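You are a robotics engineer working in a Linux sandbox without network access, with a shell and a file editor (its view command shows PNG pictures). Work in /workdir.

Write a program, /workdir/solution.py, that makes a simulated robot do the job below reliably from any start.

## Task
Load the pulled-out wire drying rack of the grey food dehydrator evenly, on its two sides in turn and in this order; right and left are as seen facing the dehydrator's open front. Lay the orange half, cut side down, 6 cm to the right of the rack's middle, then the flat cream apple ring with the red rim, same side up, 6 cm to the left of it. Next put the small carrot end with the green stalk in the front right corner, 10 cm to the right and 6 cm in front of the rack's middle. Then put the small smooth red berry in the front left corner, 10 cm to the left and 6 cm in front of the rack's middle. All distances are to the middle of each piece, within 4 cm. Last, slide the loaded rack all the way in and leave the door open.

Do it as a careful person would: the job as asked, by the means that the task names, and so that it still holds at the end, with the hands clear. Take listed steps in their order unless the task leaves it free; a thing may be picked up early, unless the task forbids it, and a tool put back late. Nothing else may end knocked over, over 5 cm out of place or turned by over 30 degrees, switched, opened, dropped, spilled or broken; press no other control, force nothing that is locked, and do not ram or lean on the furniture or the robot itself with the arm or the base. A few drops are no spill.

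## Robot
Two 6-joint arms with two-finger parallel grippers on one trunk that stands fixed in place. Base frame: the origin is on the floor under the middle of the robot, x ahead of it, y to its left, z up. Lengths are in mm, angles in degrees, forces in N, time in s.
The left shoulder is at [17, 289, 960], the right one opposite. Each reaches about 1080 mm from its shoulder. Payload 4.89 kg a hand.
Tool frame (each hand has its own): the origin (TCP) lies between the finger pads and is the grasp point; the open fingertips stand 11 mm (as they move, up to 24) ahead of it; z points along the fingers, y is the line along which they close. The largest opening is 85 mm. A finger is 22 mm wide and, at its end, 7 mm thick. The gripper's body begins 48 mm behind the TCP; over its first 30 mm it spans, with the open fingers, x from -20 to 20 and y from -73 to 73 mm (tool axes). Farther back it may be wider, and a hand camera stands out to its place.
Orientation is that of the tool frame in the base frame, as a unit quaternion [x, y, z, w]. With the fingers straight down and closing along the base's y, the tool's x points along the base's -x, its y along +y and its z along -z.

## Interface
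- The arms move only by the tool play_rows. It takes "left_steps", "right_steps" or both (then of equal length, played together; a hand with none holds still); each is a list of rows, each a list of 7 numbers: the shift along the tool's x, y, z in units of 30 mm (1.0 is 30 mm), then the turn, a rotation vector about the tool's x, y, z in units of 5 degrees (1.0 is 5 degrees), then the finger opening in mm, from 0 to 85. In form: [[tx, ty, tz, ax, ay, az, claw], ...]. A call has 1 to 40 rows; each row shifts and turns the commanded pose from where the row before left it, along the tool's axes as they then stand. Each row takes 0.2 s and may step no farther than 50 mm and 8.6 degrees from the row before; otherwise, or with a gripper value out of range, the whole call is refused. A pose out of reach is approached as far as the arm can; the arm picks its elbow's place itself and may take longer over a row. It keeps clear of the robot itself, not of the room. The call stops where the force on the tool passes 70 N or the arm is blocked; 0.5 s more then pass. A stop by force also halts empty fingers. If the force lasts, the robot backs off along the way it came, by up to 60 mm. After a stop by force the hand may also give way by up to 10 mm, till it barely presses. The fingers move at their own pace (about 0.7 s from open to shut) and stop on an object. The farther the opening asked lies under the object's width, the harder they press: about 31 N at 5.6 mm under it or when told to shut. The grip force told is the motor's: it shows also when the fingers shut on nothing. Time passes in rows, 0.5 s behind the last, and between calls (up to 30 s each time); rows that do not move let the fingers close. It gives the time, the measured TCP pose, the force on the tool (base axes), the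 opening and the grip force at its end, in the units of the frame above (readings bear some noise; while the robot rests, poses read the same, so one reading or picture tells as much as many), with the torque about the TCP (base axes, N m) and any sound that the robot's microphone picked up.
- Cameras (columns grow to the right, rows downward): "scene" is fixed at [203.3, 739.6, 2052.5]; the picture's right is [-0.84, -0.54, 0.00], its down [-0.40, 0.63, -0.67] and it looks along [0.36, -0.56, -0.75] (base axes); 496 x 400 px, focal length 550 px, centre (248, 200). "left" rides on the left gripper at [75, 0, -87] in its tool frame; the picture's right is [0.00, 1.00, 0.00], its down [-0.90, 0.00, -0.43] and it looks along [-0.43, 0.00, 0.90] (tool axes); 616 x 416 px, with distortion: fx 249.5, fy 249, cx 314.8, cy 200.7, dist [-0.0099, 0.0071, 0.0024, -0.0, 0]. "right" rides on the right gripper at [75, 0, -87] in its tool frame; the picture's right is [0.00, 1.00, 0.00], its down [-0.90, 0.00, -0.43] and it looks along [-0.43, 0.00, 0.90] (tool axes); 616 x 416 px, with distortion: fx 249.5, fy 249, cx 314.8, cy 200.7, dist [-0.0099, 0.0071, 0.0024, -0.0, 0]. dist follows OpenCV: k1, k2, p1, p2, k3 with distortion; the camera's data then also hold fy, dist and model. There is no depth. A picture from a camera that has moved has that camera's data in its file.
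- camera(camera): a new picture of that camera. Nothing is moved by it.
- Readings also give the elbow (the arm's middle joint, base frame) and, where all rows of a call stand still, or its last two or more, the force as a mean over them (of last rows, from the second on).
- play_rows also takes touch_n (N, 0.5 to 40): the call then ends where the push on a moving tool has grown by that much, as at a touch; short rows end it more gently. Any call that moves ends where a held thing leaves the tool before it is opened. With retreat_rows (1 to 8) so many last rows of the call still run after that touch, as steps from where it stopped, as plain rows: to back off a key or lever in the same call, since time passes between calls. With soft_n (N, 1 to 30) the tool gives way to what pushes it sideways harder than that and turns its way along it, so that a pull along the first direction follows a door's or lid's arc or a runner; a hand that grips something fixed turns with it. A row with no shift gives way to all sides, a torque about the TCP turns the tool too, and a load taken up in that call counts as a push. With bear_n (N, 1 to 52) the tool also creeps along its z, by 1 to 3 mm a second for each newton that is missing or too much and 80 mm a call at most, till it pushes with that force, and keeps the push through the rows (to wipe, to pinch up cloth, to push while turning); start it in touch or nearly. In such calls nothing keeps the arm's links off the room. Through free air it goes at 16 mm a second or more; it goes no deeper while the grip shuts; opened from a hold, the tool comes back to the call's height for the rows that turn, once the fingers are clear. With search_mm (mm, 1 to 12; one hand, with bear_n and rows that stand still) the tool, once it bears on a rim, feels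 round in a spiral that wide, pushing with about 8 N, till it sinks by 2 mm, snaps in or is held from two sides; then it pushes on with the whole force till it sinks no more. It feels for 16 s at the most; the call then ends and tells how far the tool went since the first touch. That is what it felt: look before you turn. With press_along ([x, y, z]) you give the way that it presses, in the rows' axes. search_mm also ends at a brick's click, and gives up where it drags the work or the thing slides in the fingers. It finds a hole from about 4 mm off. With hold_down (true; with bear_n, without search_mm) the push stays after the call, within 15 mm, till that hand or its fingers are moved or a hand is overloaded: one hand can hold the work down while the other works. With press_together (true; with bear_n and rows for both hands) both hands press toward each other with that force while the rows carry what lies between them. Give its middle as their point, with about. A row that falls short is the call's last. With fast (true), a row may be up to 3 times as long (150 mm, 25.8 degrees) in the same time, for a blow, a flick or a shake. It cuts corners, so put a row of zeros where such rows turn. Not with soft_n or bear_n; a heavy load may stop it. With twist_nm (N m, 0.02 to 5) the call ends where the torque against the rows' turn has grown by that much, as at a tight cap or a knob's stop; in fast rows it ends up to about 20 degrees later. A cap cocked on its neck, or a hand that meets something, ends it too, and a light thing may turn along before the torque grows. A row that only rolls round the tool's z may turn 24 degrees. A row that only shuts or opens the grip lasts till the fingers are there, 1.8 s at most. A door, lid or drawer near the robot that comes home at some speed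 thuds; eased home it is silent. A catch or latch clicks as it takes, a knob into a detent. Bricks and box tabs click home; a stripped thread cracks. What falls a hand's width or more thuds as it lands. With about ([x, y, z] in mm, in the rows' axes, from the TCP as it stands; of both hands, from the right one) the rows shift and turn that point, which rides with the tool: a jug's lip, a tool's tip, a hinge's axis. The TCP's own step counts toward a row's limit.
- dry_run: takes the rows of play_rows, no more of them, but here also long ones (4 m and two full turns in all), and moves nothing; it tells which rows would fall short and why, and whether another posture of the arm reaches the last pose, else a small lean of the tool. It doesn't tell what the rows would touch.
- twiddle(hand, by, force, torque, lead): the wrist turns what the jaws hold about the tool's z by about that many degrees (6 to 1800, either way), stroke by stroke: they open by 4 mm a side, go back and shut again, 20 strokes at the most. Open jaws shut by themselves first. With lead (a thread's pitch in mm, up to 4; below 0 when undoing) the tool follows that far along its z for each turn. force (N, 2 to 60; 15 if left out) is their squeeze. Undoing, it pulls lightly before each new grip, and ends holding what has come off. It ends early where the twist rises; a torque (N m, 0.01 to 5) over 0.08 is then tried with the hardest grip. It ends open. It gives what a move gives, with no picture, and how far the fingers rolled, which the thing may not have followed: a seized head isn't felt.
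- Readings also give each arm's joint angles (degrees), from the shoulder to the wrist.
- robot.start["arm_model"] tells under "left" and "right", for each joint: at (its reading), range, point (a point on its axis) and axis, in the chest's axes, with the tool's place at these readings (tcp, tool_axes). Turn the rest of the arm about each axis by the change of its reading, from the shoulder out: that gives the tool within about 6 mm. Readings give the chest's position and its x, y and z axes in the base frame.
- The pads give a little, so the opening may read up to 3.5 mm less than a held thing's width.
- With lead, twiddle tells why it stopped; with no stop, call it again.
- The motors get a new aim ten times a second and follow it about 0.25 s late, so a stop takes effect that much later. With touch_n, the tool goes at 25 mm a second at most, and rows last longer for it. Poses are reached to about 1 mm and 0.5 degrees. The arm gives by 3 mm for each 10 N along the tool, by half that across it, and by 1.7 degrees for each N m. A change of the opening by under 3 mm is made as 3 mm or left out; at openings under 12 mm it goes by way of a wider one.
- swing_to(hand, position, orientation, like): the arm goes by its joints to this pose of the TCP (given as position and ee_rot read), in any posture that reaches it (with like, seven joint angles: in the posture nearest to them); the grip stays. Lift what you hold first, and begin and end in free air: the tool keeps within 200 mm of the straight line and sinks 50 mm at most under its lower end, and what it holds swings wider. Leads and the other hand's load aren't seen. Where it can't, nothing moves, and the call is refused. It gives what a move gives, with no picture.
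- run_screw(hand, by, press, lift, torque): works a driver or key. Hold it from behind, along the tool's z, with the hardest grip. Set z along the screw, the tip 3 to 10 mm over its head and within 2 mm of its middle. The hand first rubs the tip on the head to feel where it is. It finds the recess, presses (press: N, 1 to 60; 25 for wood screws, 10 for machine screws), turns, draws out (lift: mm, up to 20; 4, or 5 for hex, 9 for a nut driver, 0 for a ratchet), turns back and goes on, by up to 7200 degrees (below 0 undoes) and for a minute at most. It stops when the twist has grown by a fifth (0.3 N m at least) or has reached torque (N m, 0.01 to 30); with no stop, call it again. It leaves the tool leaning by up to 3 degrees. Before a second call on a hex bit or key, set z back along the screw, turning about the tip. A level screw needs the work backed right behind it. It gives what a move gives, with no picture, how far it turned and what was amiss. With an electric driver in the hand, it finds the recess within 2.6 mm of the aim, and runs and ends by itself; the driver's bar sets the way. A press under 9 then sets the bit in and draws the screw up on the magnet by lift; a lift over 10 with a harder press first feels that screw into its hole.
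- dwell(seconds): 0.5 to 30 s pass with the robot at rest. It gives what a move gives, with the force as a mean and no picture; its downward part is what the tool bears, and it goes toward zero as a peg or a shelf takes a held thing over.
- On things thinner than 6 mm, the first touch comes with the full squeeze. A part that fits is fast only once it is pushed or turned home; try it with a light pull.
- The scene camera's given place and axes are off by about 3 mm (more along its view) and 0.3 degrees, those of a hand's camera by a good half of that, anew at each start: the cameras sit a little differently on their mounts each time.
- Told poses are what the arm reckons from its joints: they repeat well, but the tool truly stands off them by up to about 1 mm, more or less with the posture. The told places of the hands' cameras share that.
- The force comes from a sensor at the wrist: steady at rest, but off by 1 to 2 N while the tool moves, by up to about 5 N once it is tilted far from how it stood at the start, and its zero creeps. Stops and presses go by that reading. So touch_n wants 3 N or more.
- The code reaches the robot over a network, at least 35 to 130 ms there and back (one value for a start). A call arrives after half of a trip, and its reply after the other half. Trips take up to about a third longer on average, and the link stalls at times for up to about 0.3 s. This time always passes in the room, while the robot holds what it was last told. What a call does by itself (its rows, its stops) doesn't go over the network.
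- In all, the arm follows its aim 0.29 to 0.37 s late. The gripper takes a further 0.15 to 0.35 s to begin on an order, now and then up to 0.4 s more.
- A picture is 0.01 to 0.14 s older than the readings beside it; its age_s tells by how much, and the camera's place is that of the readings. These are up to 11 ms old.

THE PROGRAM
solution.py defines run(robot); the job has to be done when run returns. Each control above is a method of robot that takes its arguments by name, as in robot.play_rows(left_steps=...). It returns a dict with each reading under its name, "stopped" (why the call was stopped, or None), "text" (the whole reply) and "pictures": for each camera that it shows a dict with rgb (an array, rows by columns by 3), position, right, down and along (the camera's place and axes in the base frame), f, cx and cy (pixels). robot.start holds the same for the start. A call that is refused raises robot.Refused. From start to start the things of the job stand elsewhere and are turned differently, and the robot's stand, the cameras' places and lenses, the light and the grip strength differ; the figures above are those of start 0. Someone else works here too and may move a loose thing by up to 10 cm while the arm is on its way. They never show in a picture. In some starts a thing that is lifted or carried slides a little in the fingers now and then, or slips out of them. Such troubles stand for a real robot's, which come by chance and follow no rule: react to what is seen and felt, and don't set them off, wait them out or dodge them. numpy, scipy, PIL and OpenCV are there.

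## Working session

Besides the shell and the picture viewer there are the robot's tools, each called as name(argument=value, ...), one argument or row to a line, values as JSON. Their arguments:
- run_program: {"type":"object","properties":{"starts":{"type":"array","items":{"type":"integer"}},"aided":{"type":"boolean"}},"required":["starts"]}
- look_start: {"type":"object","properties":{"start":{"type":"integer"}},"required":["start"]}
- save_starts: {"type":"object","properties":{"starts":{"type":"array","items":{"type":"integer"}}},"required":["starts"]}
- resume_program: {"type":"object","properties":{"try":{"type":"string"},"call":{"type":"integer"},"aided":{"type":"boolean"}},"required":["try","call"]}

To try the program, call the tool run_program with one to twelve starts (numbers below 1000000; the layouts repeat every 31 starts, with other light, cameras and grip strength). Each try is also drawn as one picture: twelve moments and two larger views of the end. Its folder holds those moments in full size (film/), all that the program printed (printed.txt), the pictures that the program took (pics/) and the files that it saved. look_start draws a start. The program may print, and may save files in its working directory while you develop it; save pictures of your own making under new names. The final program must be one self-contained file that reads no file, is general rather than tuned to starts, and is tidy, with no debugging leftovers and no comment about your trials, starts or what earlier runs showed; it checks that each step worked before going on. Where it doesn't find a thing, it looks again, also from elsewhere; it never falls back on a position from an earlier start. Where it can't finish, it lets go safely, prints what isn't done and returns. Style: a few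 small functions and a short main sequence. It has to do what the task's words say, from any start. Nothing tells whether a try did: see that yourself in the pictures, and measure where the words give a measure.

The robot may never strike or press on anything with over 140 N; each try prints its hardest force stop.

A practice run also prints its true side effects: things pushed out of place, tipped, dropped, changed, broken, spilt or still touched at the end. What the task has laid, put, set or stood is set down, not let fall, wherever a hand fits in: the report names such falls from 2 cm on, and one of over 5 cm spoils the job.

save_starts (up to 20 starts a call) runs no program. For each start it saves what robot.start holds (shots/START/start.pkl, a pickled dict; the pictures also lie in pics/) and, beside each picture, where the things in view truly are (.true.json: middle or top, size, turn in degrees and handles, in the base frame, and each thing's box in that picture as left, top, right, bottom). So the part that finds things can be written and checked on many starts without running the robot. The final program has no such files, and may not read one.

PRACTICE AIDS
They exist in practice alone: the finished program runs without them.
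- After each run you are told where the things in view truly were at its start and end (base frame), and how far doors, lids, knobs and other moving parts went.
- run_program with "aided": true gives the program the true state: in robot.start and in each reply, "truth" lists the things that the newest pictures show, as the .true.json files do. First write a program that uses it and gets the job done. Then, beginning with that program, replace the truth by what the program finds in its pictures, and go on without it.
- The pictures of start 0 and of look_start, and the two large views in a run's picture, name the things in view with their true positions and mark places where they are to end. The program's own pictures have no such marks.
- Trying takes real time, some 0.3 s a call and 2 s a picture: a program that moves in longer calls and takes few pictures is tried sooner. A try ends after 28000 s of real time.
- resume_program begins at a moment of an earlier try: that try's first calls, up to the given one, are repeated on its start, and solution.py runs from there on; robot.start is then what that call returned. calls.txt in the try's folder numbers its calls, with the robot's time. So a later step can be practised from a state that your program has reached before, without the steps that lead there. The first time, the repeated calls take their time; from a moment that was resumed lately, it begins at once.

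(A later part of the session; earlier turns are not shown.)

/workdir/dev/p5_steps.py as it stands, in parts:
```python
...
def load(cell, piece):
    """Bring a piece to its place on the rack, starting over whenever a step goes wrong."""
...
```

```bash
cd /workdir/dev && cat p2_cell.py p3_plan.py
```

```text
class Cell:
    """The robot and what is known of its surroundings."""

    def __init__(self, robot):
        self.robot, self.reading = robot, robot.start
        self.site = np.zeros(3)                     # x, y and yaw of the work frame in the base frame
        self.grip = dict.fromkeys(SIDES, 85.0)      # opening asked of each hand
        self.load = dict.fromkeys(SIDES)            # ball in the tool frame round what each hand holds
        self.places = {}                            # middle of each piece's foot, as last seen
        self.rack = RACK_BLOCKS
        self.busy = None                            # the arm that is at work; the other one is parked
        self.random = np.random.default_rng(0)

    def from_base(self, point):
        return (np.asarray(point, float) - [*self.site[:2], 0]) @ yaw_matrix(self.site[2])

    def shoulder(self, side):
        return self.from_base([60, 420 * SIDES[side], self.reading["chest position"][2]])

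    def unwound(self, side, poses):
        """The same poses, each yaw within half a turn of the arm's heading, as the last joint has it."""
        heading = arm_balls(side, self.shoulder(side), -self.site[2], poses)[2]
        return np.c_[poses[:, :3], heading + wrap(poses[:, 3] - heading), poses[:, 4:]]

    def pose(self, side):
        axes = yaw_matrix(-self.site[2]) @ Rotation.from_quat(self.reading[side + "_ee_rot"]).as_matrix()
        angles = Rotation.from_matrix(axes @ DOWN).as_euler("ZXY", degrees=True) * [1, 1, -1]
        return self.unwound(side, np.r_[self.from_base(self.reading[side + "_position"]), angles][None])[0]

    def opening(self, side):
        return self.reading[side + "_opening"]

    def balls(self, side, poses, opening):
        """Balls over the load, the hand and the arm at these poses, and the room left to the joints."""
        hand = hand_balls(opening)
        hand = np.vstack([hand[0] if self.load[side] is None else self.load[side], hand])
        middles = poses[:, None, :3] + hand[:, :3] @ tool_axes(poses).transpose(0, 2, 1)
        hand = np.concatenate([middles, np.tile(hand[:, 3:], (len(poses), 1, 1))], axis=-1)
        return hand, *arm_balls(side, self.shoulder(side), -self.site[2], poses)[:2]

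    def clearance(self, side, poses, opening=None, support=0.0, target=None, alone=False):
        """Least gap at each pose between this arm and all else; the pads may touch what is no higher than `support`."""
        x, y, _ = self.from_base([0, 0, 0])
        blocks = KITCHEN + self.rack + [block((x - 165, x + 165), (y - 555, y + 555), (0, 800), -self.site[2])]
        blocks += [block((x, x), (y, y), (z, z + piece.outline[-1][1]), rounding=max(piece.outline)[0])
                   for piece, (x, y, z) in self.places.items() if piece != target]
        blocks += [block((x, x), (y, y), (0, z + 65), rounding=70) for x, y, z in map(self.shoulder, SIDES)]
        flat = poses.reshape(-1, 6)
        hand, arm, room = self.balls(side, flat, opening or self.opening(side))
        moving = np.concatenate([hand, arm[:, :-6]], axis=1)
        gaps = block_gaps(moving, blocks)
        gaps[:, :5, np.array(blocks)[:, 7] <= support] = np.inf
        least = np.min([gaps.min(axis=(1, 2)), 3 * room, ball_gaps(hand[:, :-3], arm[:, 6:])], axis=0)
        if not alone:
            idle = other(side)
            still = np.concatenate(self.balls(idle, self.pose(idle)[None], self.opening(idle))[:2], axis=1)
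            least = np.minimum(least, ball_gaps(moving[:, 7:], still[:, 7:]) - 20)
        return least.reshape(poses.shape[:-1])

    def play(self, side, waypoints, step, **options):
        """Move along straight lines through the waypoints, `step` mm a row; tells why it stopped, if it did."""
        poses = between([self.pose(side), *waypoints], step)
        axes = tool_axes(poses)
        shifts = np.einsum("nji,nj->ni", axes[:-1], np.diff(poses[:, :3], axis=0)) / 30
        turns = Rotation.from_matrix(axes[:-1].transpose(0, 2, 1) @ axes[1:]).as_rotvec(degrees=True) / 5
        rows = np.c_[shifts, turns, np.full(len(shifts), self.grip[side])].tolist()
        for first in range(0, len(rows), 40):
            self.reading = self.robot.play_rows(**{side + "_steps": rows[first:first + 40]}, **options)
            if self.reading["stopped"]:
                break
        return self.reading["stopped"]

    def set_grip(self, side, *openings):
        """Drive the fingers to each opening in turn and let them settle; gives the grip force."""
        self.grip[side] = float(openings[-1])
        rows = [[0] * 6 + [float(opening)] for opening in openings for _ in range(4)]
        self.reading = self.robot.play_rows(**{side + "_steps": rows})
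        return self.reading[side + "_gripper_force"]

    def holds(self, side):
        return self.load[side] is not None and self.reading[side + "_gripper_force"] > 0.8

    def picture(self, camera):
        return self.robot.camera(camera=camera)["pictures"][camera]


def other(side):
    return "left" if side == "right" else "right"


# ---------------------------------------------------------------- planning

def plan_route(cell, side, goal):
    """Waypoints to the goal: a straight line if that is clear, else three bends refined by sampling."""
    start = cell.pose(side)
    straight = cell.clearance(side, between([start, goal], 8))
    ends = min(straight[0], straight[-1])
    if straight.min() > max(min(25, ends - 2), 0):
        return [goal]
    along = np.linspace(0, 1, 7, endpoint=False)[:, None]
    for lift in (120, 250, 0, 200):
        mean = shifted(np.linspace(start, goal, 5)[1:4], np.tile(lift * UP, (3, 1)))
        spread = np.tile([70.0, 70.0, 90.0, 25.0, 0.0, 12.0], (3, 1))
        best = mean[None]
        for _ in range(8):
            bends = np.concatenate([best, mean + spread * cell.random.normal(size=(70, 3, 6))])
            corners = np.concatenate([np.tile(start, (len(bends), 1, 1)), bends, np.tile(goal, (len(bends), 1, 1))], axis=1)
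            legs = np.diff(corners, axis=1)
            poses = corners[:, :-1, None] + legs[:, :, None] * along
            toll = 1 + 40 * risk(cell.clearance(side, poses) / 1.5)
            if cell.load[side] is not None:         # carry food low and over the counter
                toll += (poses[..., 2] - COUNTER) / 300 + ((-90 - poses[..., 0]) / 40).clip(0, 3)
            costs = dot(np.linalg.norm(legs * [1, 1, 1, 2, 2, 2], axis=-1), toll.mean(axis=-1))
            best = bends[np.argsort(costs)[:8]]
            mean, spread = best.mean(axis=0), 0.4 * spread + 0.6 * best.std(axis=0)
        if cell.clearance(side, between([start, *best[0], goal], 8)).min() > min(12, ends - 4):
            return [*best[0], goal]
    raise Trouble(f"no clear way for the {side} arm")


def travel(cell, side, goal):
    """Go to a pose round whatever is in the way."""
    goal = cell.unwound(side, goal[None])[0]
    stopped = cell.play(side, plan_route(cell, side, goal), 35 if cell.load[side] is None else 25)
    if stopped or np.linalg.norm((cell.pose(side) - goal)[:3]) > 10:
        raise Trouble(f"the {side} arm did not get there: {stopped}")


def cheapest(options):
    """From (costs, values, label) triples, the least cost with its value and label."""
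    costs, values, label = min(options, key=lambda option: option[0].min())
    return costs.min(), values.reshape(-1, values.shape[-1])[costs.argmin()], label


def use_arm(cell, side):
    """Swing the other arm out of this one's way, unless it already is."""
    if cell.busy == side:
        return
    idle = other(side)
    shoulder = cell.shoulder(idle)
    swing, reach, height = np.array(list(product(range(40, 91, 10), (330, 400), (1280, 1360)))).T
    heading = np.degrees(np.arctan2(-shoulder[1], -shoulder[0])) + SIDES[idle] * swing
    places = shoulder[:2] + reach[:, None] * yaw_matrix(heading)[:, :2, 0]
    poses = np.c_[places, height, heading, np.zeros((len(swing), 2))]
    travel(cell, idle, poses[np.argmin(10 * risk(cell.clearance(idle, poses) / 2) + abs(swing - 65) / 100)])
    cell.busy = side


def angle_grid(tilts, yaws):
    """Poses at the origin, one row for each tilt and one column for each yaw."""
    return np.array([[(0.0, 0.0, 0.0, yaw, 0.0, tilt) for yaw in yaws] for tilt in tilts])


def aim_camera(cell, spot, distance, yaw):
    """Bring a hand's camera to look at a spot from about this distance and direction; gives that hand."""
    poses = angle_grid(range(-10, 41, 10), range(yaw - 60, yaw + 61, 15))
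    axes = tool_axes(poses)
    poses = shifted(poses, spot - axes @ (CAMERA + distance * SIGHT))
    sight = spot - (axes @ SIGHT)[..., None, :] * np.linspace(40, distance, 30)[:, None]
    hidden = block_gaps(np.concatenate([sight, np.full_like(sight[..., :1], 15)], axis=-1), KITCHEN).min(axis=(-1, -2)) < 0
    dislike = 3 * hidden + abs(poses[..., 3] - yaw) / 60 + abs(poses[..., 5] - 10) / 30
    _, pose, side = cheapest(
        (10 * risk(cell.clearance(side, poses, alone=True) / 2) + dislike + abs(cell.shoulder(side)[1] - spot[1]) / 1000, poses, side)
        for side in SIDES)
    use_arm(cell, side)
    travel(cell, side, pose)
    return side


def grip_pose(piece, place, like):
    """The tool's pose, turned like the given one, when it holds a piece that stands at `place`."""
    axes = tool_axes(like)
    tips = place + UP * (piece.gap + 11 * abs(axes[..., 2:, 0]))
    return shifted(like, tips - axes[..., 2] * tip_reach(2 * max(piece.outline)[0]) - like[..., :3])


def backed_off(pose, distance):
    """A grip pose raised a little and drawn back along the fingers."""
    return shifted(pose, 14 * UP - distance * tool_axes(pose)[..., 2])


def grip_costs(cell, side, piece, poses, support):
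    """How bad it is to come in along the fingers to each of these grip poses."""
    way_in = np.stack([poses] + [backed_off(poses, distance) for distance in (0, 30, 60, HOVER)])
    gaps = cell.clearance(side, way_in, piece.opening, support, piece, alone=True).min(axis=0)
    return 10 * risk(gaps) + 100 * (gaps < 2) + abs(wrap(poses[..., 3] - cell.pose(side)[3])) / 400


def put_options(cell, side, piece, like, spot):
    """Poses for setting a piece down at a spot, or a little farther from the dehydrator, with their costs."""
    for shift, toll in ((0, 0.0), (np.clip(spot[0] + 60, 0, 12), 0.6)):
        poses = grip_pose(piece, spot - [shift, 0, 0], like)
        yield grip_costs(cell, side, piece, poses, spot[2]) + toll, poses, side


def plan_grip(cell, piece):
    """The hand and its pose for taking a piece, at a tilt that also serves for setting it down on the rack."""
    place, options = cell.places[piece], []
    poses = grip_pose(piece, place, angle_grid(range(-50, 51, 5), range(-180, 180, 10)))
    for side in SIDES:
        put = np.min([costs for costs, _, _ in put_options(cell, side, piece, poses, np.r_[piece.goal, RACK])], axis=(0, 2))
        costs = grip_costs(cell, side, piece, poses, place[2]) + put[:, None] + piece.stiff * (poses[..., 5] / 30) ** 2
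        options.append((costs + 0.3 * (side != cell.busy), poses, side))
    cost, pose, side = cheapest(options)
    if cost > 100:
        raise Trouble(f"no hand can get at the {piece.name}")
    return side, pose
```

```bash
cd /workdir/dev && cat p5_steps.py x_log.py x_aided.py common.py
```

```text
# ---------------------------------------------------------------- the steps

def look(cell, side):
    """Take a picture with a hand's camera and note where the pieces in it lie; gives those pieces."""
    seen = find_pieces(cell, side, cell.picture(side))
    cell.places.update(seen)
    return seen


def search(cell, piece):
    """Look for a piece where it was last seen, then all along the counter, then from other directions."""
    spots = sorted(SPOTS, key=lambda spot: np.linalg.norm(spot[:2] - cell.places.get(piece, 4 * np.r_[piece.goal, 0])[:2]))
    cell.places.pop(piece, None)
    for yaw, spot in product((0, 40, -40), spots):
        try:
            if piece in look(cell, aim_camera(cell, spot, 500, yaw)):
                return
        except Trouble:
            continue
    raise Trouble(f"the {piece.name} was not found")


def move(cell, side, waypoints, step, **options):
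    """A short straight move that must not be stopped."""
    stopped = cell.play(side, waypoints, step, **options)
    if stopped:
        raise Trouble(f"the {side} hand was stopped: {stopped}")


def squeeze(cell, side, piece):
    """Close the fingers bit by bit until they hold with the gentle force that the piece stands."""
    width = 2 * max(piece.outline)[0]
    opening = width + 1
    force = cell.set_grip(side, opening)
    while force < piece.squeeze and opening > width - 14:
        if force < 1.0:
            opening -= 3
            force = cell.set_grip(side, opening)
        else:                                       # the fingers make small steps only by way of a wider opening
            opening -= 1
            force = cell.set_grip(side, opening + 4.5, opening)
    if force < 2.0:
        raise Trouble(f"the fingers missed the {piece.name}")


def take(cell, piece):
    """Pick a piece up, looking at it again on each stage of the way in."""
    side, pose = plan_grip(cell, piece)
    use_arm(cell, side)
    cell.set_grip(side, piece.opening)
    pose, planned = cell.unwound(side, pose[None])[0], cell.places[piece]
    travel(cell, side, backed_off(pose, HOVER))
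    for distance in (35, 0):
        if piece not in look(cell, side):
            cell.lost = True
            raise Trouble(f"the {piece.name} is no longer there")
        place = cell.places[piece]
        pose = grip_pose(piece, place, pose)
        if np.linalg.norm(place - planned) > 15 or grip_costs(cell, side, piece, pose[None], place[2]) > 100:
            raise Trouble(f"the {piece.name} lies differently than planned")
        move(cell, side, [backed_off(pose, 35), backed_off(pose, distance)], 10, touch_n=5)
    rise = piece.gap + (tip_reach(2 * max(piece.outline)[0]) - tip_reach(piece.opening)) * np.cos(np.radians(pose[5]))
    move(cell, side, [pose], 3, touch_n=4)
    if cell.play(side, [shifted(pose, -(rise + 4) * UP)], 1, touch_n=4):
        pose[2] = cell.pose(side)[2] + rise
    move(cell, side, [pose], 5)
    squeeze(cell, side, piece)
    middle = cell.places.pop(piece) + UP * piece.outline[-1][1] / 2
    cell.load[side] = np.r_[(middle - pose[:3]) @ tool_axes(pose), max(piece.outline)[0]]
    cell.origin = place
    move(cell, side, [backed_off(pose, 0), backed_off(pose, HOVER)], 10)
    look(cell, side)
    if not cell.holds(side):
        raise Trouble(f"the {piece.name} did not come along")


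def put(cell, piece, spot):
    """Carry the held piece to a spot, lower it till it rests there, and let go."""
    side = cell.busy
    _, pose, _ = cheapest(put_options(cell, side, piece, angle_grid([cell.pose(side)[5]], range(-180, 180, 10)), spot))
    pose = cell.unwound(side, pose[None])[0]
    travel(cell, side, backed_off(pose, HOVER))
    look(cell, side)
    if not cell.holds(side):
        raise Trouble(f"the {piece.name} slipped out")
    stopped = cell.play(side, [backed_off(pose, 0)], 10, touch_n=5) or cell.play(side, [shifted(pose, -10 * UP)], 1.5, touch_n=3)
    if not stopped or cell.pose(side)[2] > pose[2] + 20:
        raise Trouble(f"the {piece.name} did not come to rest")
    cell.set_grip(side, piece.opening)
    cell.load[side], cell.places[piece] = None, spot
    move(cell, side, [backed_off(pose, 0), backed_off(pose, HOVER)], 12)
    cell.lost = piece not in look(cell, side)


def withdraw(cell):
    """After a mishap, open an empty hand and draw it back from anything near."""
    side = cell.busy
    if not cell.holds(side):
        if cell.load[side] is not None:
            cell.lost = True
        cell.load[side] = None
        cell.set_grip(side, min(85, cell.opening(side) + 20))
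    poses = np.array([backed_off(cell.pose(side), distance) for distance in range(0, 91, 15)])
    cell.play(side, poses[:np.argmax(cell.clearance(side, poses).clip(None, 30)) + 1], 12, touch_n=10)


def in_place(cell, piece):
    return piece in cell.places and np.linalg.norm(cell.places[piece] - [*piece.goal, RACK]) < 25


def load(cell, piece):
    """Bring a piece to its place on the rack, starting over whenever a step goes wrong."""
    cell.lost = piece not in cell.places
    for _ in range(8):
        if cell.lost:
            search(cell, piece)
            cell.lost = False
        if in_place(cell, piece):
            return
        try:
            if not cell.holds(cell.busy):
                take(cell, piece)
            put(cell, piece, np.r_[piece.goal, RACK])
        except Trouble as trouble:
            print(f"Trying again: {trouble}")
            withdraw(cell)
    raise Trouble(f"the {piece.name} is not in its place")


def slide_in(cell):
    """Push the rack home by its handle with shut fingers, and draw the hand back."""
    poses = angle_grid((55, 60, 65), (-10, 0, 10))
    poses = shifted(poses, [HANDLE_FACE, 0, HANDLE_TOP - 6] - tool_axes(poses) @ [-6, 0, tip_reach(0)])
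    ahead, cell.rack, places, cell.places = np.array([1.0, 0.0, 0.0]), [], cell.places, {}
    stroke = np.stack([shifted(poses, distance * ahead) for distance in np.linspace(-50, RACK_TRAVEL, 6)])
    dislike = abs(poses[..., 3]) / 20 + abs(poses[..., 5] - 60) / 10
    _, pose, side = cheapest((10 * risk(cell.clearance(side, stroke, 1, alone=True).min(axis=0)) + dislike + 0.5 * (side != cell.busy), poses, side)
                             for side in SIDES)
    cell.rack, cell.places = RACK_BLOCKS, places
    use_arm(cell, side)
    cell.set_grip(side, 0)
    travel(cell, side, shifted(pose, -50 * ahead))
    look(cell, side)
    move(cell, side, [shifted(pose, -12 * ahead)], 10, touch_n=5)
    cell.play(side, [shifted(pose, (RACK_TRAVEL - 12) * ahead)], 3, touch_n=40)
    stopped = cell.play(side, [shifted(pose, (RACK_TRAVEL + 25) * ahead)], 1, touch_n=10)
    travelled = cell.pose(side)[0] - pose[0]
    move(cell, side, [shifted(pose, 40 * ahead)], 15)
    look(cell, side)
    move(cell, side, [shifted(pose, -50 * ahead + 50 * UP)], 20)
    look(cell, side)
    print('travelled', travelled)
    if not stopped or travelled < RACK_TRAVEL - 10:
        raise Trouble("the rack is not all the way in")


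def run(robot):
    cell = Cell(robot)
    try:
        find_dehydrator(cell)
        for piece in PIECES:
            load(cell, piece)
        slide_in(cell)
    except (Trouble, robot.Refused) as trouble:
        print(f"Not done: {trouble}")


# ================= development only
import pickle,time
np.set_printoptions(suppress=True,precision=1,linewidth=200)
NAMES=dict(zip(PIECES,['orange half','apple ring','carrot end','frozen strawberry']))
_n=[0]; _true={}
def _picture(self,camera):
    r=self.robot.camera(camera=camera); _n[0]+=1; p=r['pictures'][camera]
    import inspect; tag='/'.join(f.function for f in inspect.stack()[1:5])
    pickle.dump(dict(pic=p,truth=r.get('truth'),site=self.site.copy(),true_site=_true.get('site'),reading={k:v for k,v in self.reading.items() if k not in('pictures','truth')},cam=camera,tag=tag,load=self.load.get(camera),places={k.name:v for k,v in self.places.items()}),open(f'p{_n[0]:03d}.pkl','wb'))
    p['truth']=r.get('truth'); print(f'       picture {_n[0]} {camera} {tag}')
    return p
Cell.picture=_picture
def _logged(f):
    def g(self,side,*a,**k):
        out=f(self,side,*a,**k); r=self.reading
        import inspect; who=[x.function for x in inspect.stack()[1:3]]
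        print(f"{r['t']:6.1f} cpu{time.process_time():4.0f} {f.__name__[:4]} {who[1][:8]}/{who[0][:6]}",side[0],self.pose(side),'F',r[side+'_wrist_force'],'grip',self.grip[side],r[side+'_opening'],r[side+'_gripper_force'],(r['stopped'] or '').replace('the force on the tool changed by as much as was asked; the commanded pose now lies on the row\'s line, as far along as the tool got','TOUCH'),*[l for l in r['text'].split('\n') if 'sound' in l or 'heard' in l])
        return out
    return g
Cell.play=_logged(Cell.play); Cell.set_grip=_logged(Cell.set_grip)
SPOTS=np.array([(50,-270,COUNTER),(-30,0,RACK),(30,430,COUNTER),(-40,190,COUNTER),(250,-270,COUNTER),(0,800,COUNTER)])
def find_pieces(cell,side,pic):
    out={}
    for t in pic['truth']:
        for p,n in NAMES.items():
            if t['name']==n:
                c=cell.from_base(t['centre']); f=t['foot_top_z'][0]
                print('          true',p.name,c,'tilt',t['tilt'],'foot',f)
                if cell.load[side] is not None and np.linalg.norm(c-cell.pose(side)[:3])<40: continue
                if abs(f-COUNTER)<8: out[p]=np.r_[c[:2],COUNTER]
                elif abs(f-RACK)<8: out[p]=np.r_[c[:2],RACK]
    return out
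def find_dehydrator(cell):
    r=[t for t in cell.robot.start['truth'] if t['name']=='dehydrator middle rack'][0]
    cell.site=np.array([*r['top'][:2],r['yaw']+90]); _true['site']=cell.site.copy()
    cell.picture(aim_camera(cell,np.array([20,0,RACK+20]),520,0)); cell.picture('scene')
import json,pickle,numpy as np,cv2
def load(i):
    d=pickle.load(open(f'/workdir/shots/{i}/start.pkl','rb'))
    T={}
    for c in ['scene','left','right']:
        for t in json.load(open(f'/workdir/shots/{i}/pics/000_{c}.true.json'))['things']: T[t['name']]=t
    return d,T
def frame(T):
    r=T['dehydrator middle rack']; a=np.radians(r['yaw']+90)
    R=np.array([[np.cos(a),-np.sin(a),0],[np.sin(a),np.cos(a),0],[0,0,1]])
    return R,np.array([r['top'][0],r['top'][1],0.])
def local(p,T):
    R,o=frame(T); q=dict(p)
    q['position']=R.T@(np.array(p['position'])-o)
    for k in('right','down','along'): q[k]=R.T@np.array(p[k])
    return q
def K(p): return np.array([[p['f'],0,p['cx']],[0,p.get('fy',p['f']),p['cy']],[0,0,1.]])
def proj(p,X):
    X=np.asarray(X,float); sh=X.shape[:-1]
    c=(X.reshape(-1,3)-p['position'])@np.array([p['right'],p['down'],p['along']]).T
    z=np.where(c[:,2]>1,c[:,2],np.nan)
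    x,y=c[:,0]/z,c[:,1]/z
    k1,k2,p1,p2,k3=p.get('dist',np.zeros(5)); r=x*x+y*y; g=1+k1*r+k2*r*r+k3*r**3
    xd=x*g+2*p1*x*y+p2*(r+2*x*x); yd=y*g+p1*(r+2*y*y)+2*p2*x*y
    return np.stack([xd*p['f']+p['cx'],yd*p.get('fy',p['f'])+p['cy']],-1).reshape(*sh,2)
def ray(p,uv):
    n=cv2.undistortPoints(np.array([[uv]],float),K(p),np.array(p.get('dist',np.zeros(5)),float))[0,0]
    d=n[0]*p['right']+n[1]*p['down']+p['along']; return d/np.linalg.norm(d)
def tri(obs):
    A=np.zeros((3,3));b=np.zeros(3)
    for p,uv in obs:
        d=ray(p,uv);M=np.eye(3)-np.outer(d,d);A+=M;b+=M@p['position']
    X=np.linalg.solve(A,b)
    return X,[round(float(np.linalg.norm(proj(p,X)-uv)),1) for p,uv in obs]
def topdown(p,z=914,u=(-300,480),v=(-560,900),s=2.):
    U,V=np.meshgrid(np.arange(u[1],u[0],-s),np.arange(v[1],v[0],-s),indexing='ij')
    m=np.nan_to_num(proj(p,np.stack([U,V,U*0+z],-1)),nan=-1).astype(np.float32)
    return cv2.remap(p['rgb'],m[...,0],m[...,1],cv2.INTER_LINEAR)
```

```bash
cd /workdir && ls runs runs/009_start21 runs/009_start21/film && cat runs/009_start21/printed.txt | grep -v '  true ' | cut -c1-220 | head -150
```

```text
runs:
003_start0
004_start0
005_start0
006_start0
007_start0
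008_start0
009_start1
009_start21
009_start5
009_start9
010_start9
011_start9
012_start5
013_start5
014_start5
015_start5
016_start1
017_start5
018_start1

runs/009_start21:
calls.txt
film
film.png
p001.pkl
p002.pkl
p003.pkl
p004.pkl
p005.pkl
p006.pkl
p007.pkl
p008.pkl
p009.pkl
p010.pkl
p011.pkl
p012.pkl
p013.pkl
p014.pkl
p015.pkl
p016.pkl
p017.pkl
p018.pkl
p019.pkl
p020.pkl
p021.pkl
p022.pkl
p023.pkl
p024.pkl
p025.pkl
p026.pkl
p027.pkl
p028.pkl
p029.pkl
p030.pkl
p031.pkl
p032.pkl
p033.pkl
p034.pkl
p035.pkl
p036.pkl
p037.pkl
p038.pkl
p039.pkl
p040.pkl
p041.pkl
p042.pkl
p043.pkl
p044.pkl
pics
printed.txt
solution.py

runs/009_start21/film:
00_0s.png
01_14s.png
02_37s.png
03_56s.png
04_75s.png
05_109s.png
06_130s.png
07_166s.png
08_200s.png
09_239s.png
10_300s.png
11_352s.png
   3.8 cpu   0 play use_arm/travel l [-744.6  682.8 1279.6   49.2   -0.1    0.2] F [-0.9, -0.4, 0.1] grip 85.0 85.1 0.0 
   7.2 cpu   1 play aim_came/travel r [-150.2   -0.8 1424.8   -0.    -0.3   10.1] F [0.5, -0.2, 0.1] grip 85.0 85.1 0.0 
       picture 1 right find_dehydrator/run/<module>/_run_code
       picture 2 scene find_dehydrator/run/<module>/_run_code
   9.9 cpu   1 play aim_came/travel r [-110.5 -268.8 1273.3    0.2    0.6    9.8] F [2.0, 0.5, 0.3] grip 85.0 85.1 0.0 
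       picture 3 right look/search/load/run
  12.1 cpu   1 set_ load/take r [-110.3 -269.  1273.4    0.1    0.4    9.8] F [1.2, 0.1, 0.1] grip 85.0 85.1 0.0 
  14.4 cpu   1 play take/travel r [-136.4 -351.8 1029.2   29.7   -0.1   25.2] F [0.7, 0.2, 0.6] grip 85.0 85.1 0.1 
       picture 4 right look/take/load/run
  17.6 cpu   1 play take/move r [-116.7 -339.2  979.7   30.2   -0.    25. ] F [1.0, -0.2, 1.5] grip 85.0 85.1 0.1 
       picture 5 right look/take/load/run
  20.1 cpu   1 play take/move r [-104.4 -332.3  948.1   30.2   -0.    25. ] F [0.3, 0.0, 0.9] grip 85.0 85.1 0.0 
  22.0 cpu   1 play take/move r [-103.3 -331.8  934.    29.7    0.1   24.7] F [1.4, -0.1, 1.2] grip 85.0 85.1 0.2 
  24.3 cpu   1 play load/take r [-104.2 -332.1  928.6   29.8   -0.1   24.8] F [1.0, -0.3, 2.2] grip 85.0 85.1 0.3 stopped in row 9 (right hand): TOUCH
  25.4 cpu   1 play take/move r [-104.3 -332.3  933.5   30.4   -0.1   25.3] F [1.0, -0.1, 0.3] grip 85.0 85.1 0.0 
  27.4 cpu   1 set_ take/squeez r [-104.3 -332.3  933.5   30.4   -0.1   25.3] F [1.2, -0.2, 0.3] grip 73.0 73.3 0.0 
  28.9 cpu   1 set_ take/squeez r [-104.4 -332.3  933.6   30.4   -0.1   25.3] F [0.6, -0.6, 0.5] grip 70.0 70.4 0.0 
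  30.5 cpu   1 set_ take/squeez r [-104.6 -332.4  934.3   30.3    0.    25.3] F [0.5, -0.5, 2.9] grip 67.0 68.0 2.7 
  33.2 cpu   1 set_ take/squeez r [-103.8 -331.8  934.4   30.4   -0.    25.3] F [1.2, -0.5, 1.8] grip 66.0 67.1 4.0 
  36.7 cpu   1 set_ take/squeez r [-104.7 -332.5  934.6   30.4   -0.1   25.1] F [1.2, 0.0, 1.0] grip 65.0 65.5 0.3 stopped in row 8 (right hand): the held thing left the tool; the commanded pose is now the measured one
  39.2 cpu   1 set_ take/squeez r [-104.7 -332.7  935.5   30.4   -0.1   25.1] F [1.2, -0.6, 3.4] grip 62.0 63.2 5.0 
  42.3 cpu   1 play take/move r [-136.5 -350.7 1028.1   29.8   -0.    25.2] F [0.4, -0.7, 0.0] grip 62.0 61.6 0.0 stopped in row 12 (right hand): the held thing left the tool; the commanded pose is now the measured one
Trying again: the right hand was stopped: stopped in row 12 (right hand): the held thing left the tool; the commanded pose is now the measured one
  44.2 cpu   1 set_ load/withdr r [-136.8 -350.7 1028.1   29.8   -0.    25.2] F [0.5, -0.8, 0.0] grip 81.6 81.5 0.1 
  45.5 cpu   1 play load/withdr r [-136.8 -350.3 1041.9   29.8   -0.1   25.1] F [1.7, -0.3, -0.1] grip 81.6 81.5 0.0 
  47.9 cpu   1 play aim_came/travel r [-110.2 -270.5 1274.7   -0.1    0.1   10.1] F [0.3, -1.4, -0.2] grip 81.6 81.5 0.1 
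       picture 6 right look/search/load/run
  50.1 cpu   2 set_ load/take r [-110.  -270.6 1274.7    0.     0.2   10.1] F [0.2, -1.4, -0.3] grip 85.0 85.1 0.0 
  52.5 cpu   2 play take/travel r [-160.9 -366.4 1030.4   29.9    0.    24.7] F [1.1, -0.1, 0.9] grip 85.0 85.1 0.1 
       picture 7 right look/take/load/run
  55.8 cpu   2 play take/move r [-139.3 -353.7  978.9   29.9   -0.1   25.1] F [0.9, -0.6, 0.9] grip 85.0 85.1 0.0 
       picture 8 right look/take/load/run
  58.2 cpu   2 play take/move r [-128.3 -347.   948.    29.9   -0.1   25.1] F [1.4, 0.3, 1.4] grip 85.0 85.1 0.1 
  60.0 cpu   2 play take/move r [-126.9 -347.4  934.2   29.9   -0.1   25.1] F [0.4, -0.3, 1.3] grip 85.0 85.1 0.1 
  62.6 cpu   2 play load/take r [-127.4 -346.9  928.4   30.1   -0.3   25.2] F [-0.5, -1.2, 1.9] grip 85.0 85.1 0.0 stopped in row 10 (right hand): TOUCH
  63.7 cpu   2 play take/move r [-127.3 -347.   933.2   30.     0.2   24.8] F [0.4, 0.0, 0.2] grip 85.0 85.1 0.0 
  65.7 cpu   2 set_ take/squeez r [-127.3 -347.   933.2   30.     0.2   24.8] F [0.7, 0.0, 0.2] grip 73.0 73.3 0.1 
  67.3 cpu   2 set_ take/squeez r [-127.3 -347.3  933.7   30.1    0.2   24.8] F [0.1, -0.8, 2.3] grip 70.0 70.4 0.9 
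  68.9 cpu   2 set_ take/squeez r [-126.6 -347.1  934.5   30.1    0.3   24.8] F [-0.4, -1.6, 3.1] grip 67.0 68.0 1.9 
  71.8 cpu   2 set_ take/squeez r [-126.7 -347.5  934.7   30.    -0.    24.8] F [0.5, -1.3, 2.5] grip 66.0 66.1 1.5 
  74.6 cpu   2 set_ take/squeez r [-126.9 -347.8  934.5   30.1    0.    24.9] F [0.1, -1.9, 4.9] grip 65.0 66.1 2.6 
  77.8 cpu   2 set_ take/squeez r [-126.9 -347.8  934.9   30.1   -0.3   24.9] F [1.5, -0.6, 1.2] grip 64.0 64.4 0.7 stopped in row 8 (right hand): the held thing left the tool; the commanded pose is now the measured one
  79.5 cpu   2 set_ take/squeez r [-127.3 -347.8  935.5   30.1   -0.3   24.9] F [0.6, 0.3, 1.3] grip 61.0 62.5 7.6 
  82.7 cpu   2 play take/move r [-159.9 -365.6 1028.8   30.1    0.2   24.8] F [0.7, 0.3, -1.3] grip 61.0 62.5 6.6 
       picture 9 right look/take/load/run
  86.2 cpu   2 play put/travel r [ -49.1  -81.4 1141.7   29.8   -0.1   24.8] F [-0.1, -0.5, -1.1] grip 61.0 62.5 6.9 
       picture 10 right look/put/load/run
  90.7 cpu   2 play load/put r [ -18.2  -64.1 1058.6   29.8   -0.1   24.8] F [0.7, 0.2, -0.7] grip 61.0 62.5 7.2 
  93.5 cpu   2 play load/put r [ -17.5  -63.9 1047.3   30.4   -0.1   24.9] F [1.1, -1.5, 1.2] grip 61.0 62.5 6.6 stopped in row 11 (right hand): TOUCH
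  95.6 cpu   2 set_ load/put r [ -17.5  -63.8 1047.3   30.4   -0.1   24.9] F [1.2, -1.0, 0.9] grip 85.0 84.8 0.0 
  98.4 cpu   2 play put/move r [ -50.9  -82.  1141.3   29.9   -0.1   24.9] F [1.0, -0.5, 0.0] grip 85.0 84.8 0.0 
       picture 11 right look/put/load/run
 100.8 cpu   3 set_ load/take r [ -51.   -82.  1141.3   29.9   -0.1   24.9] F [1.0, -0.6, 0.1] grip 85.0 84.8 0.0 
 109.1 cpu   4 play take/travel r [ -46.2  398.7 1033.9  210.1   -0.2   20.2] F [-0.8, -0.5, -0.8] grip 85.0 84.8 0.1 
       picture 12 right look/take/load/run
 112.4 cpu   4 play take/move r [-63.7 388.8 980.7 209.6  -0.   19.8] F [1.4, -0.8, -0.8] grip 85.0 84.8 0.0 
       picture 13 right look/take/load/run
 114.8 cpu   4 play take/move r [-74.2 384.  948.8 210.1  -0.1  20.3] F [1.0, 0.4, -0.8] grip 85.0 84.8 0.2 
 116.6 cpu   4 play take/move r [-74.2 382.8 935.8 210.1   0.   19.7] F [-0.1, -0.1, -0.4] grip 85.0 84.8 0.2 
 119.9 cpu   4 play load/take r [-74.  384.  928.  210.1   0.1  20. ] F [0.5, -0.9, 2.6] grip 85.0 85.1 0.9 stopped in row 12 (right hand): TOUCH
 121.1 cpu   4 play take/move r [-73.9 382.8 932.8 210.1   0.3  20.1] F [0.4, 0.4, -1.8] grip 85.0 84.8 0.0 
 123.0 cpu   4 set_ take/squeez r [-74.1 382.7 933.8 209.8   0.2  20. ] F [-0.1, 0.0, 0.2] grip 67.6 68.0 0.2 
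 124.9 cpu   4 set_ take/squeez r [-73.6 382.6 932.9 209.8   0.1  19.9] F [1.2, 0.2, -0.8] grip 64.6 74.9 0.1 stopped in row 4 (right hand): the held thing left the tool; the commanded pose is now the measured one
 127.4 cpu   4 set_ take/squeez r [-73.5 383.1 934.8 209.7   0.1  19.9] F [-0.6, -0.1, 3.3] grip 61.599999999999994 64.1 7.4 
 130.3 cpu   4 play take/move r [ -47.5  398.2 1030.8  210.1   -0.2   20.4] F [0.8, 0.2, -1.6] grip 61.599999999999994 63.5 7.2 
       picture 14 right look/take/load/run
 143.6 cpu   5 play put/travel r [ -48.5   72.3 1145.4  -20.2    0.1   20.7] F [0.9, -0.6, 0.3] grip 61.599999999999994 63.5 8.0 
       picture 15 right look/put/load/run
 147.9 cpu   5 play load/put r [ -17.4   62.4 1060.6  -19.7    0.    20.7] F [1.8, -0.6, 0.7] grip 61.599999999999994 63.5 8.1 
 151.0 cpu   5 play load/put r [ -17.7   62.4 1047.2  -20.1    0.1   20.3] F [1.2, -0.6, 1.8] grip 61.599999999999994 63.5 8.1 stopped in row 12 (right hand): TOUCH
 152.9 cpu   5 set_ load/put r [ -17.7   62.4 1047.2  -20.     0.1   20.1] F [1.3, -0.3, 1.3] grip 85.0 85.1 0.1 
 155.7 cpu   5 play put/move r [ -46.7   73.3 1144.1  -20.1    0.1   20.3] F [1.3, -0.1, -0.3] grip 85.0 85.1 0.0 
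       picture 16 right look/put/load/run
 158.4 cpu   5 set_ load/take r [ -46.6   73.  1144.8  -20.    -0.1   20.4] F [0.9, -0.9, -0.7] grip 56.0 56.3 0.0 
 162.7 cpu   6 play take/travel r [ -34.8 -288.9 1044.   -20.1    0.1    9.7] F [1.3, 0.2, 0.1] grip 56.0 56.3 0.1 
       picture 17 right look/take/load/run
 165.9 cpu   6 play take/move r [ -25.4 -292.2  989.9  -20.    -0.3   10.1] F [0.7, -0.5, 0.8] grip 56.0 56.3 0.0 
       picture 18 right look/take/load/run
 168.4 cpu   6 play take/move r [ -19.1 -293.9  954.9  -20.1    0.2    9.8] F [0.5, 0.0, -0.5] grip 56.0 56.3 0.1 
 170.1 cpu   6 play take/move r [ -19.1 -294.   941.2  -20.1    0.2    9.8] F [1.1, 0.2, -0.2] grip 56.0 56.3 0.2 
 172.3 cpu   6 play load/take r [ -19.3 -293.8  935.8  -19.7    0.    10.2] F [1.3, -0.9, 1.9] grip 56.0 56.3 0.1 stopped in row 8 (right hand): TOUCH
 173.5 cpu   6 play take/move r [ -19.8 -295.   941.5  -20.2    0.    10.2] F [0.8, -0.5, -1.3] grip 56.0 56.3 0.0 
 175.4 cpu   6 set_ take/squeez r [ -19.8 -295.   941.4  -20.2    0.    10.2] F [0.8, -0.3, -1.4] grip 29.0 29.2 0.2 
 177.7 cpu   6 set_ take/squeez r [ -19.8 -295.   941.4  -20.2    0.    10.2] F [1.0, -0.6, -1.0] grip 26.0 27.5 5.3 
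 180.8 cpu   6 play take/move r [ -33.7 -288.  1044.2  -19.7   -0.3    9.8] F [1.2, -0.7, 0.1] grip 26.0 27.5 5.5 
       picture 19 right look/take/load/run
 183.5 cpu   6 play put/travel r [ -77.6 -107.2 1155.8   19.7   -0.2   10. ] F [0.6, -0.5, -0.3] grip 26.0 27.5 5.8 
       picture 20 right look/put/load/run
 187.9 cpu   6 play load/put r [ -64.1 -101.3 1067.4   20.     0.2    9.8] F [0.6, -0.8, 0.1] grip 26.0 27.5 5.7 
 191.0 cpu   6 play load/put r [ -63.7 -101.  1053.4   20.     0.1    9.9] F [1.4, -0.1, 1.1] grip 26.0 27.5 5.9 stopped in row 13 (right hand): TOUCH
 193.1 cpu   6 set_ load/put r [ -63.8 -101.1 1053.4   20.     0.2    9.8] F [1.4, 0.1, 0.3] grip 56.0 56.0 0.1 
 195.9 cpu   6 play put/move r [ -78.8 -106.2 1155.8   20.     0.1   10. ] F [1.9, -0.5, 0.3] grip 56.0 56.0 0.1 
       picture 21 right look/put/load/run
 199.8 cpu   7 play use_arm/travel r [-114.5 -484.4 1280.9  -42.2    0.2    0. ] F [1.5, -0.3, 0.7] grip 56.0 56.0 0.0 
 202.3 cpu   7 set_ load/take l [-744.2  682.7 1279.4   49.4   -0.     0.2] F [-0.1, 0.5, -0.4] grip 56.0 56.3 0.1 
 207.5 cpu   7 play take/travel l [ -60.2  446.3 1033.8   20.1    0.3   30. ] F [0.5, 0.2, 0.1] grip 56.0 56.3 0.1 
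       picture 22 left look/take/load/run
 210.7 cpu   7 play take/move l [-33.8 455.9 987.2  20.1  -0.3  30. ] F [-0.6, 0.5, 0.2] grip 56.0 56.3 0.0 
       picture 23 left look/take/load/run
 213.1 cpu   7 play take/move l [-17.  462.2 956.9  20.1  -0.3  30. ] F [-0.4, 0.2, 0.0] grip 56.0 56.3 0.2 
 214.9 cpu   7 play take/move l [-17.5 462.2 943.   19.8   0.1  30.1] F [0.3, 0.3, -0.2] grip 56.0 56.3 0.1 
 217.7 cpu   7 play load/take l [-17.7 462.1 936.7  19.8   0.1  30. ] F [0.3, 0.2, 0.5] grip 56.0 56.3 0.0 stopped in row 11 (left hand): TOUCH
 218.8 cpu   7 play take/move l [-17.9 462.  942.6  20.4   0.   30. ] F [0.0, 0.5, -0.4] grip 56.0 56.3 0.0 
 220.8 cpu   7 set_ take/squeez l [-17.9 462.  942.6  20.4   0.   30. ] F [-0.1, 0.7, -0.5] grip 30.0 30.4 0.0 
 222.8 cpu   7 set_ take/squeez l [-17.4 462.2 943.   20.4   0.   30. ] F [0.1, 0.5, -0.2] grip 27.0 27.5 0.1 stopped in row 4 (left hand): the held thing left the tool; the commanded pose is now the measured one
 224.3 cpu   7 set_ take/squeez l [-17.3 462.2 943.3  20.3   0.1  30. ] F [-0.1, 0.7, -0.2] grip 24.0 24.5 2.9 
 227.0 cpu   7 set_ take/squeez l [-17.4 462.3 943.4  20.4   0.   30. ] F [0.2, 0.4, -0.5] grip 23.0 32.8 0.0 stopped in row 8 (left hand): the held thing left the tool; the commanded pose is now the measured one
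 228.8 cpu   7 set_ take/squeez l [-17.4 462.3 943.4  20.3   0.1  30. ] F [0.1, 0.6, -0.1] grip 20.0 22.9 11.5 
 231.9 cpu   7 play take/move l [ -59.8  446.8 1034.7   20.3    0.1   30. ] F [0.4, 0.2, -0.4] grip 20.0 22.9 11.4 
       picture 24 left look/take/load/run
 239.5 cpu   8 play put/travel l [-118.4  100.6 1146.9   -0.4    0.1   30.2] F [0.4, -0.3, -0.1] grip 20.0 22.9 11.6 
       picture 25 left look/put/load/run
 243.9 cpu   8 play load/put l [ -72.3   99.9 1069.2    0.1   -0.    29.7] F [0.1, 0.5, 0.0] grip 20.0 22.9 11.7 
 247.0 cpu   8 play load/put l [ -71.9   99.9 1055.1    0.2   -0.1   29.9] F [0.3, 0.0, 1.7] grip 20.0 22.9 11.8 stopped in row 13 (left hand): TOUCH
 249.3 cpu   8 set_ load/put l [ -71.9   99.9 1055.     0.2   -0.1   29.9] F [0.4, 0.0, 0.5] grip 56.0 56.9 0.2 
 252.1 cpu   8 play put/move l [-116.6  100.2 1146.7    0.2   -0.1   29.9] F [0.0, -0.5, -0.3] grip 56.0 56.9 0.1 
       picture 26 left look/put/load/run
 254.1 cpu   8 play aim_came/travel l [-304.6  120.1 1197.6   14.6    0.    30.5] F [0.1, 0.5, -0.4] grip 56.0 56.9 0.0 
       picture 27 left look/search/load/run
 259.2 cpu   8 play use_arm/travel l [-744.9  682.2 1281.5   49.4   -0.2   -0. ] F [-0.1, -0.5, 0.4] grip 56.0 56.9 0.1 
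 263.1 cpu   8 play aim_came/travel r [-189.7    0.9 1386.8   -0.    -0.2   10.1] F [1.1, 0.2, 0.0] grip 56.0 56.0 0.2 
       picture 28 right look/search/load/run
 266.9 cpu   8 play use_arm/travel r [-116.  -484.6 1279.1  -42.5    0.1   -0.2] F [1.1, -0.4, -0.7] grip 56.0 56.0 0.0 
 271.3 cpu   8 play aim_came/travel l [-190.6  429.7 1238.9    0.2    0.4   19.7] F [-0.3, 0.5, -0.2] grip 56.0 56.9 0.1 
       picture 29 left look/search/load/run
 275.8 cpu   8 play use_arm/travel l [-743.1  685.3 1278.6   49.    -0.3    0.1] F [-0.9, -0.2, -0.3] grip 56.0 56.9 0.1 
 278.1 cpu   8 play aim_came/travel r [-110.2 -270.  1273.7    0.2   -0.     9.8] F [0.7, -0.4, -0.3] grip 56.0 56.0 0.1 
       picture 30 right look/search/load/run
 279.9 cpu   8 play aim_came/travel r [  29.8 -270.3 1242.5   -0.1    0.2   19.9] F [1.0, -0.4, 1.3] grip 56.0 56.0 0.1 
       picture 31 right look/search/load/run
 282.7 cpu   8 play use_arm/travel r [-116.2 -484.2 1278.8  -42.6    0.2    0.5] F [1.3, -0.8, 0.3] grip 56.0 56.0 0.0 
 286.3 cpu   8 play aim_came/travel l [-273.4  800.5 1196.1    0.1   -0.1   29.6] F [-0.5, 0.3, -0.3] grip 56.0 56.9 0.0 
       picture 32 left look/search/load/run
 290.1 cpu   8 play use_arm/travel l [-745.6  683.2 1278.5   49.2   -0.5    0.3] F [-0.3, -0.4, -0.2] grip 56.0 56.9 0.0 
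 294.3 cpu   8 play aim_came/travel r [-163.8   87.2 1276.2   40.     0.2   10.1] F [0.8, -0.4, 0.3] grip 56.0 56.0 0.0 
       picture 33 right look/search/load/run
 296.5 cpu   8 play aim_came/travel r [-151.  -102.6 1387.2   40.    -0.    10. ] F [0.5, -0.6, -0.5] grip 56.0 56.0 0.2 
       picture 34 right look/search/load/run
 299.9 cpu   8 play aim_came/travel r [ -93.8  327.  1274.2   40.    -0.     9.9] F [1.3, -0.7, 0.6] grip 56.0 56.0 0.1 
       picture 35 right look/search/load/run
 305.0 cpu   8 play aim_came/travel r [ -71.7 -373.9 1274.6   40.1    0.1   10.2] F [1.1, 0.4, 0.5] grip 56.0 56.0 0.0 
       picture 36 right look/search/load/run
 307.4 cpu   8 play aim_came/travel r [ -19.3 -317.4 1198.1   10.1    0.1   30. ] F [1.6, -0.8, 1.0] grip 56.0 56.0 0.0 
       picture 37 right look/search/load/run
 310.6 cpu   8 play use_arm/travel r [-115.3 -483.3 1280.9  -42.4   -0.     0.2] F [1.2, -0.1, -0.8] grip 56.0 56.0 0.0 
 314.6 cpu   8 play aim_came/travel l [-209.9  625.6 1196.2   40.2    0.3   29.7] F [-0.6, 0.7, -0.5] grip 56.0 56.9 0.1 
       picture 38 left look/search/load/run
 318.6 cpu   8 play use_arm/travel l [-744.2  683.3 1277.7   49.2   -0.2    0.3] F [-0.1, 0.5, -0.1] grip 56.0 56.9 0.1 
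 323.0 cpu   8 play aim_came/travel r [-246.6  114.3 1238.3   19.7   -0.3   19.7] F [-0.5, -1.6, 0.7] grip 56.0 56.0 0.0 
       picture 39 right look/search/load/run
```

```bash
cd /workdir && python3 - <<'E'
import pickle,glob
for f in sorted(glob.glob('runs/009_start21/p*.pkl')):
    d=pickle.load(open(f,'rb'))
    t=[x for x in d['truth'] if 'door' in x['name']]
    print(f[-8:],d['cam'],d['tag'],round(d['reading']['t'],1),[(x['name'],x.get('now'),x.get('yaw')) for x in t])
d=pickle.load(open('runs/009_start21/p001.pkl','rb'))
for t in d['truth']: print(t)
E
```

```text
p001.pkl right find_dehydrator/run/<module>/_run_code 7.2 [('dehydrator door', 115.0, None)]
p002.pkl scene find_dehydrator/run/<module>/_run_code 7.2 [('dehydrator door', 115.0, None)]
p003.pkl right look/search/load/run 9.9 []
p004.pkl right look/take/load/run 14.4 []
p005.pkl right look/take/load/run 17.6 []
p006.pkl right look/search/load/run 47.9 []
p007.pkl right look/take/load/run 52.5 []
p008.pkl right look/take/load/run 55.8 []
p009.pkl right look/take/load/run 82.7 []
p010.pkl right look/put/load/run 86.2 [('dehydrator door', 115.0, None)]
p011.pkl right look/put/load/run 98.4 [('dehydrator door', 115.0, None)]
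p012.pkl right look/take/load/run 109.1 [('dehydrator door', 115.0, None)]
p013.pkl right look/take/load/run 112.4 [('dehydrator door', 115.0, None)]
p014.pkl right look/take/load/run 130.3 [('dehydrator door', 85.5, None)]
p015.pkl right look/put/load/run 143.6 [('dehydrator door', 85.5, None)]
p016.pkl right look/put/load/run 155.7 [('dehydrator door', 89.1, None)]
p017.pkl right look/take/load/run 162.7 [('dehydrator door', 89.1, None)]
p018.pkl right look/take/load/run 165.9 []
p019.pkl right look/take/load/run 180.8 [('dehydrator door', 89.1, None)]
p020.pkl right look/put/load/run 183.5 [('dehydrator door', 89.1, None)]
p021.pkl right look/put/load/run 195.9 [('dehydrator door', 89.1, None)]
p022.pkl left look/take/load/run 207.5 [('dehydrator door', 89.1, None), ('upper pantry left door', 0.0, None)]
p023.pkl left look/take/load/run 210.7 [('dehydrator door', 89.1, None), ('upper pantry left door', 0.0, None)]
p024.pkl left look/take/load/run 231.9 [('dehydrator door', 89.1, None), ('upper pantry left door', 0.0, None)]
p025.pkl left look/put/load/run 239.5 [('dehydrator door', 89.1, None), ('upper pantry left door', 0.0, None)]
p026.pkl left look/put/load/run 252.1 [('dehydrator door', 97.1, None), ('upper pantry left door', 0.0, None)]
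p027.pkl left look/search/load/run 254.1 [('dehydrator door', 97.1, None), ('upper pantry left door', 0.0, None)]
p028.pkl right look/search/load/run 263.1 [('dehydrator door', 97.1, None)]
p029.pkl left look/search/load/run 271.3 [('dehydrator door', 97.1, None), ('upper pantry left door', 0.0, None)]
p030.pkl right look/search/load/run 278.1 []
p031.pkl right look/search/load/run 279.9 []
p032.pkl left look/search/load/run 286.3 [('upper pantry left door', 0.0, None)]
p033.pkl right look/search/load/run 294.3 [('dehydrator door', 97.1, None)]
p034.pkl right look/search/load/run 296.5 [('dehydrator door', 97.1, None)]
p035.pkl right look/search/load/run 299.9 [('dehydrator door', 97.1, None)]
p036.pkl right look/search/load/run 305.0 [('upper pantry left door', 0.0, None)]
p037.pkl right look/search/load/run 307.4 []
p038.pkl left look/search/load/run 314.6 [('upper pantry left door', 0.0, None)]
p039.pkl right look/search/load/run 323.0 [('dehydrator door', 97.1, None)]
p040.pkl right look/search/load/run 325.8 [('dehydrator door', 97.1, None)]
p041.pkl left look/search/load/run 335.2 [('upper pantry left door', 0.0, None), ('dehydrator door', 97.1, None)]
p042.pkl right look/search/load/run 342.2 [('dehydrator door', 97.1, None)]
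p043.pkl right look/search/load/run 345.0 []
p044.pkl left look/search/load/run 351.8 [('upper pantry left door', 0.0, None)]
{'name': 'orange half', 'centre': [200.0, -722.0, 932.0], 'size': [72.0, 72.0, 36.0], 'yaw': 138.0, 'tilt': 0, 'foot_top_z': [914.0, 950.0]}
{'name': 'dehydrator middle rack', 'top': [502.0, -559.0, 1026.0], 'size': [250.0, 160.0], 'yaw': -135.0}
{'name': 'apple ring', 'centre': [715.0, -234.0, 917.0], 'size': [68.0, 65.0, 6.0], 'yaw': 36.0, 'tilt': 0, 'foot_top_z': [914.0, 920.0]}
{'name': 'carrot end', 'centre': [282.0, -757.0, 924.0], 'size': [28.0, 28.0, 20.0], 'yaw': -154.0, 'tilt': 0, 'foot_top_z': [914.0, 934.0]}
{'name': 'frozen strawberry', 'centre': [827.0, -225.0, 927.0], 'size': [28.0, 30.0, 28.0], 'yaw': 105.0, 'tilt': 8, 'foot_top_z': [911.0, 944.0]}
{'name': 'dehydrator middle tray', 'centre': [515.0, -571.0, 1024.0], 'handles': [[432.0, -489.0, 1030.0]], 'moves': 'slides', 'axis': [-0.71, 0.71, 0.0], 'now': 170.0, 'shut_open': [0.0, 170.0]}
{'name': 'dehydrator dial', 'centre': [454.0, -666.0, 1196.0], 'handles': [[450.0, -662.0, 1196.0]], 'moves': 'turns', 'axis': [0.71, -0.71, 0.0], 'pivot': [461.0, -673.0, 1196.0], 'now': 0.0, 'shut_open': [0.0, 180.0]}
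{'name': 'dehydrator door', 'centre': [591.0, -332.0, 1041.0], 'handles': [[564.0, -187.0, 1044.0]], 'moves': 'turns', 'axis': [0.0, 0.0, -1.0], 'pivot': [649.0, -482.0, 914.0], 'now': 115.0, 'shut_open': [0.0, 115.0]}
```

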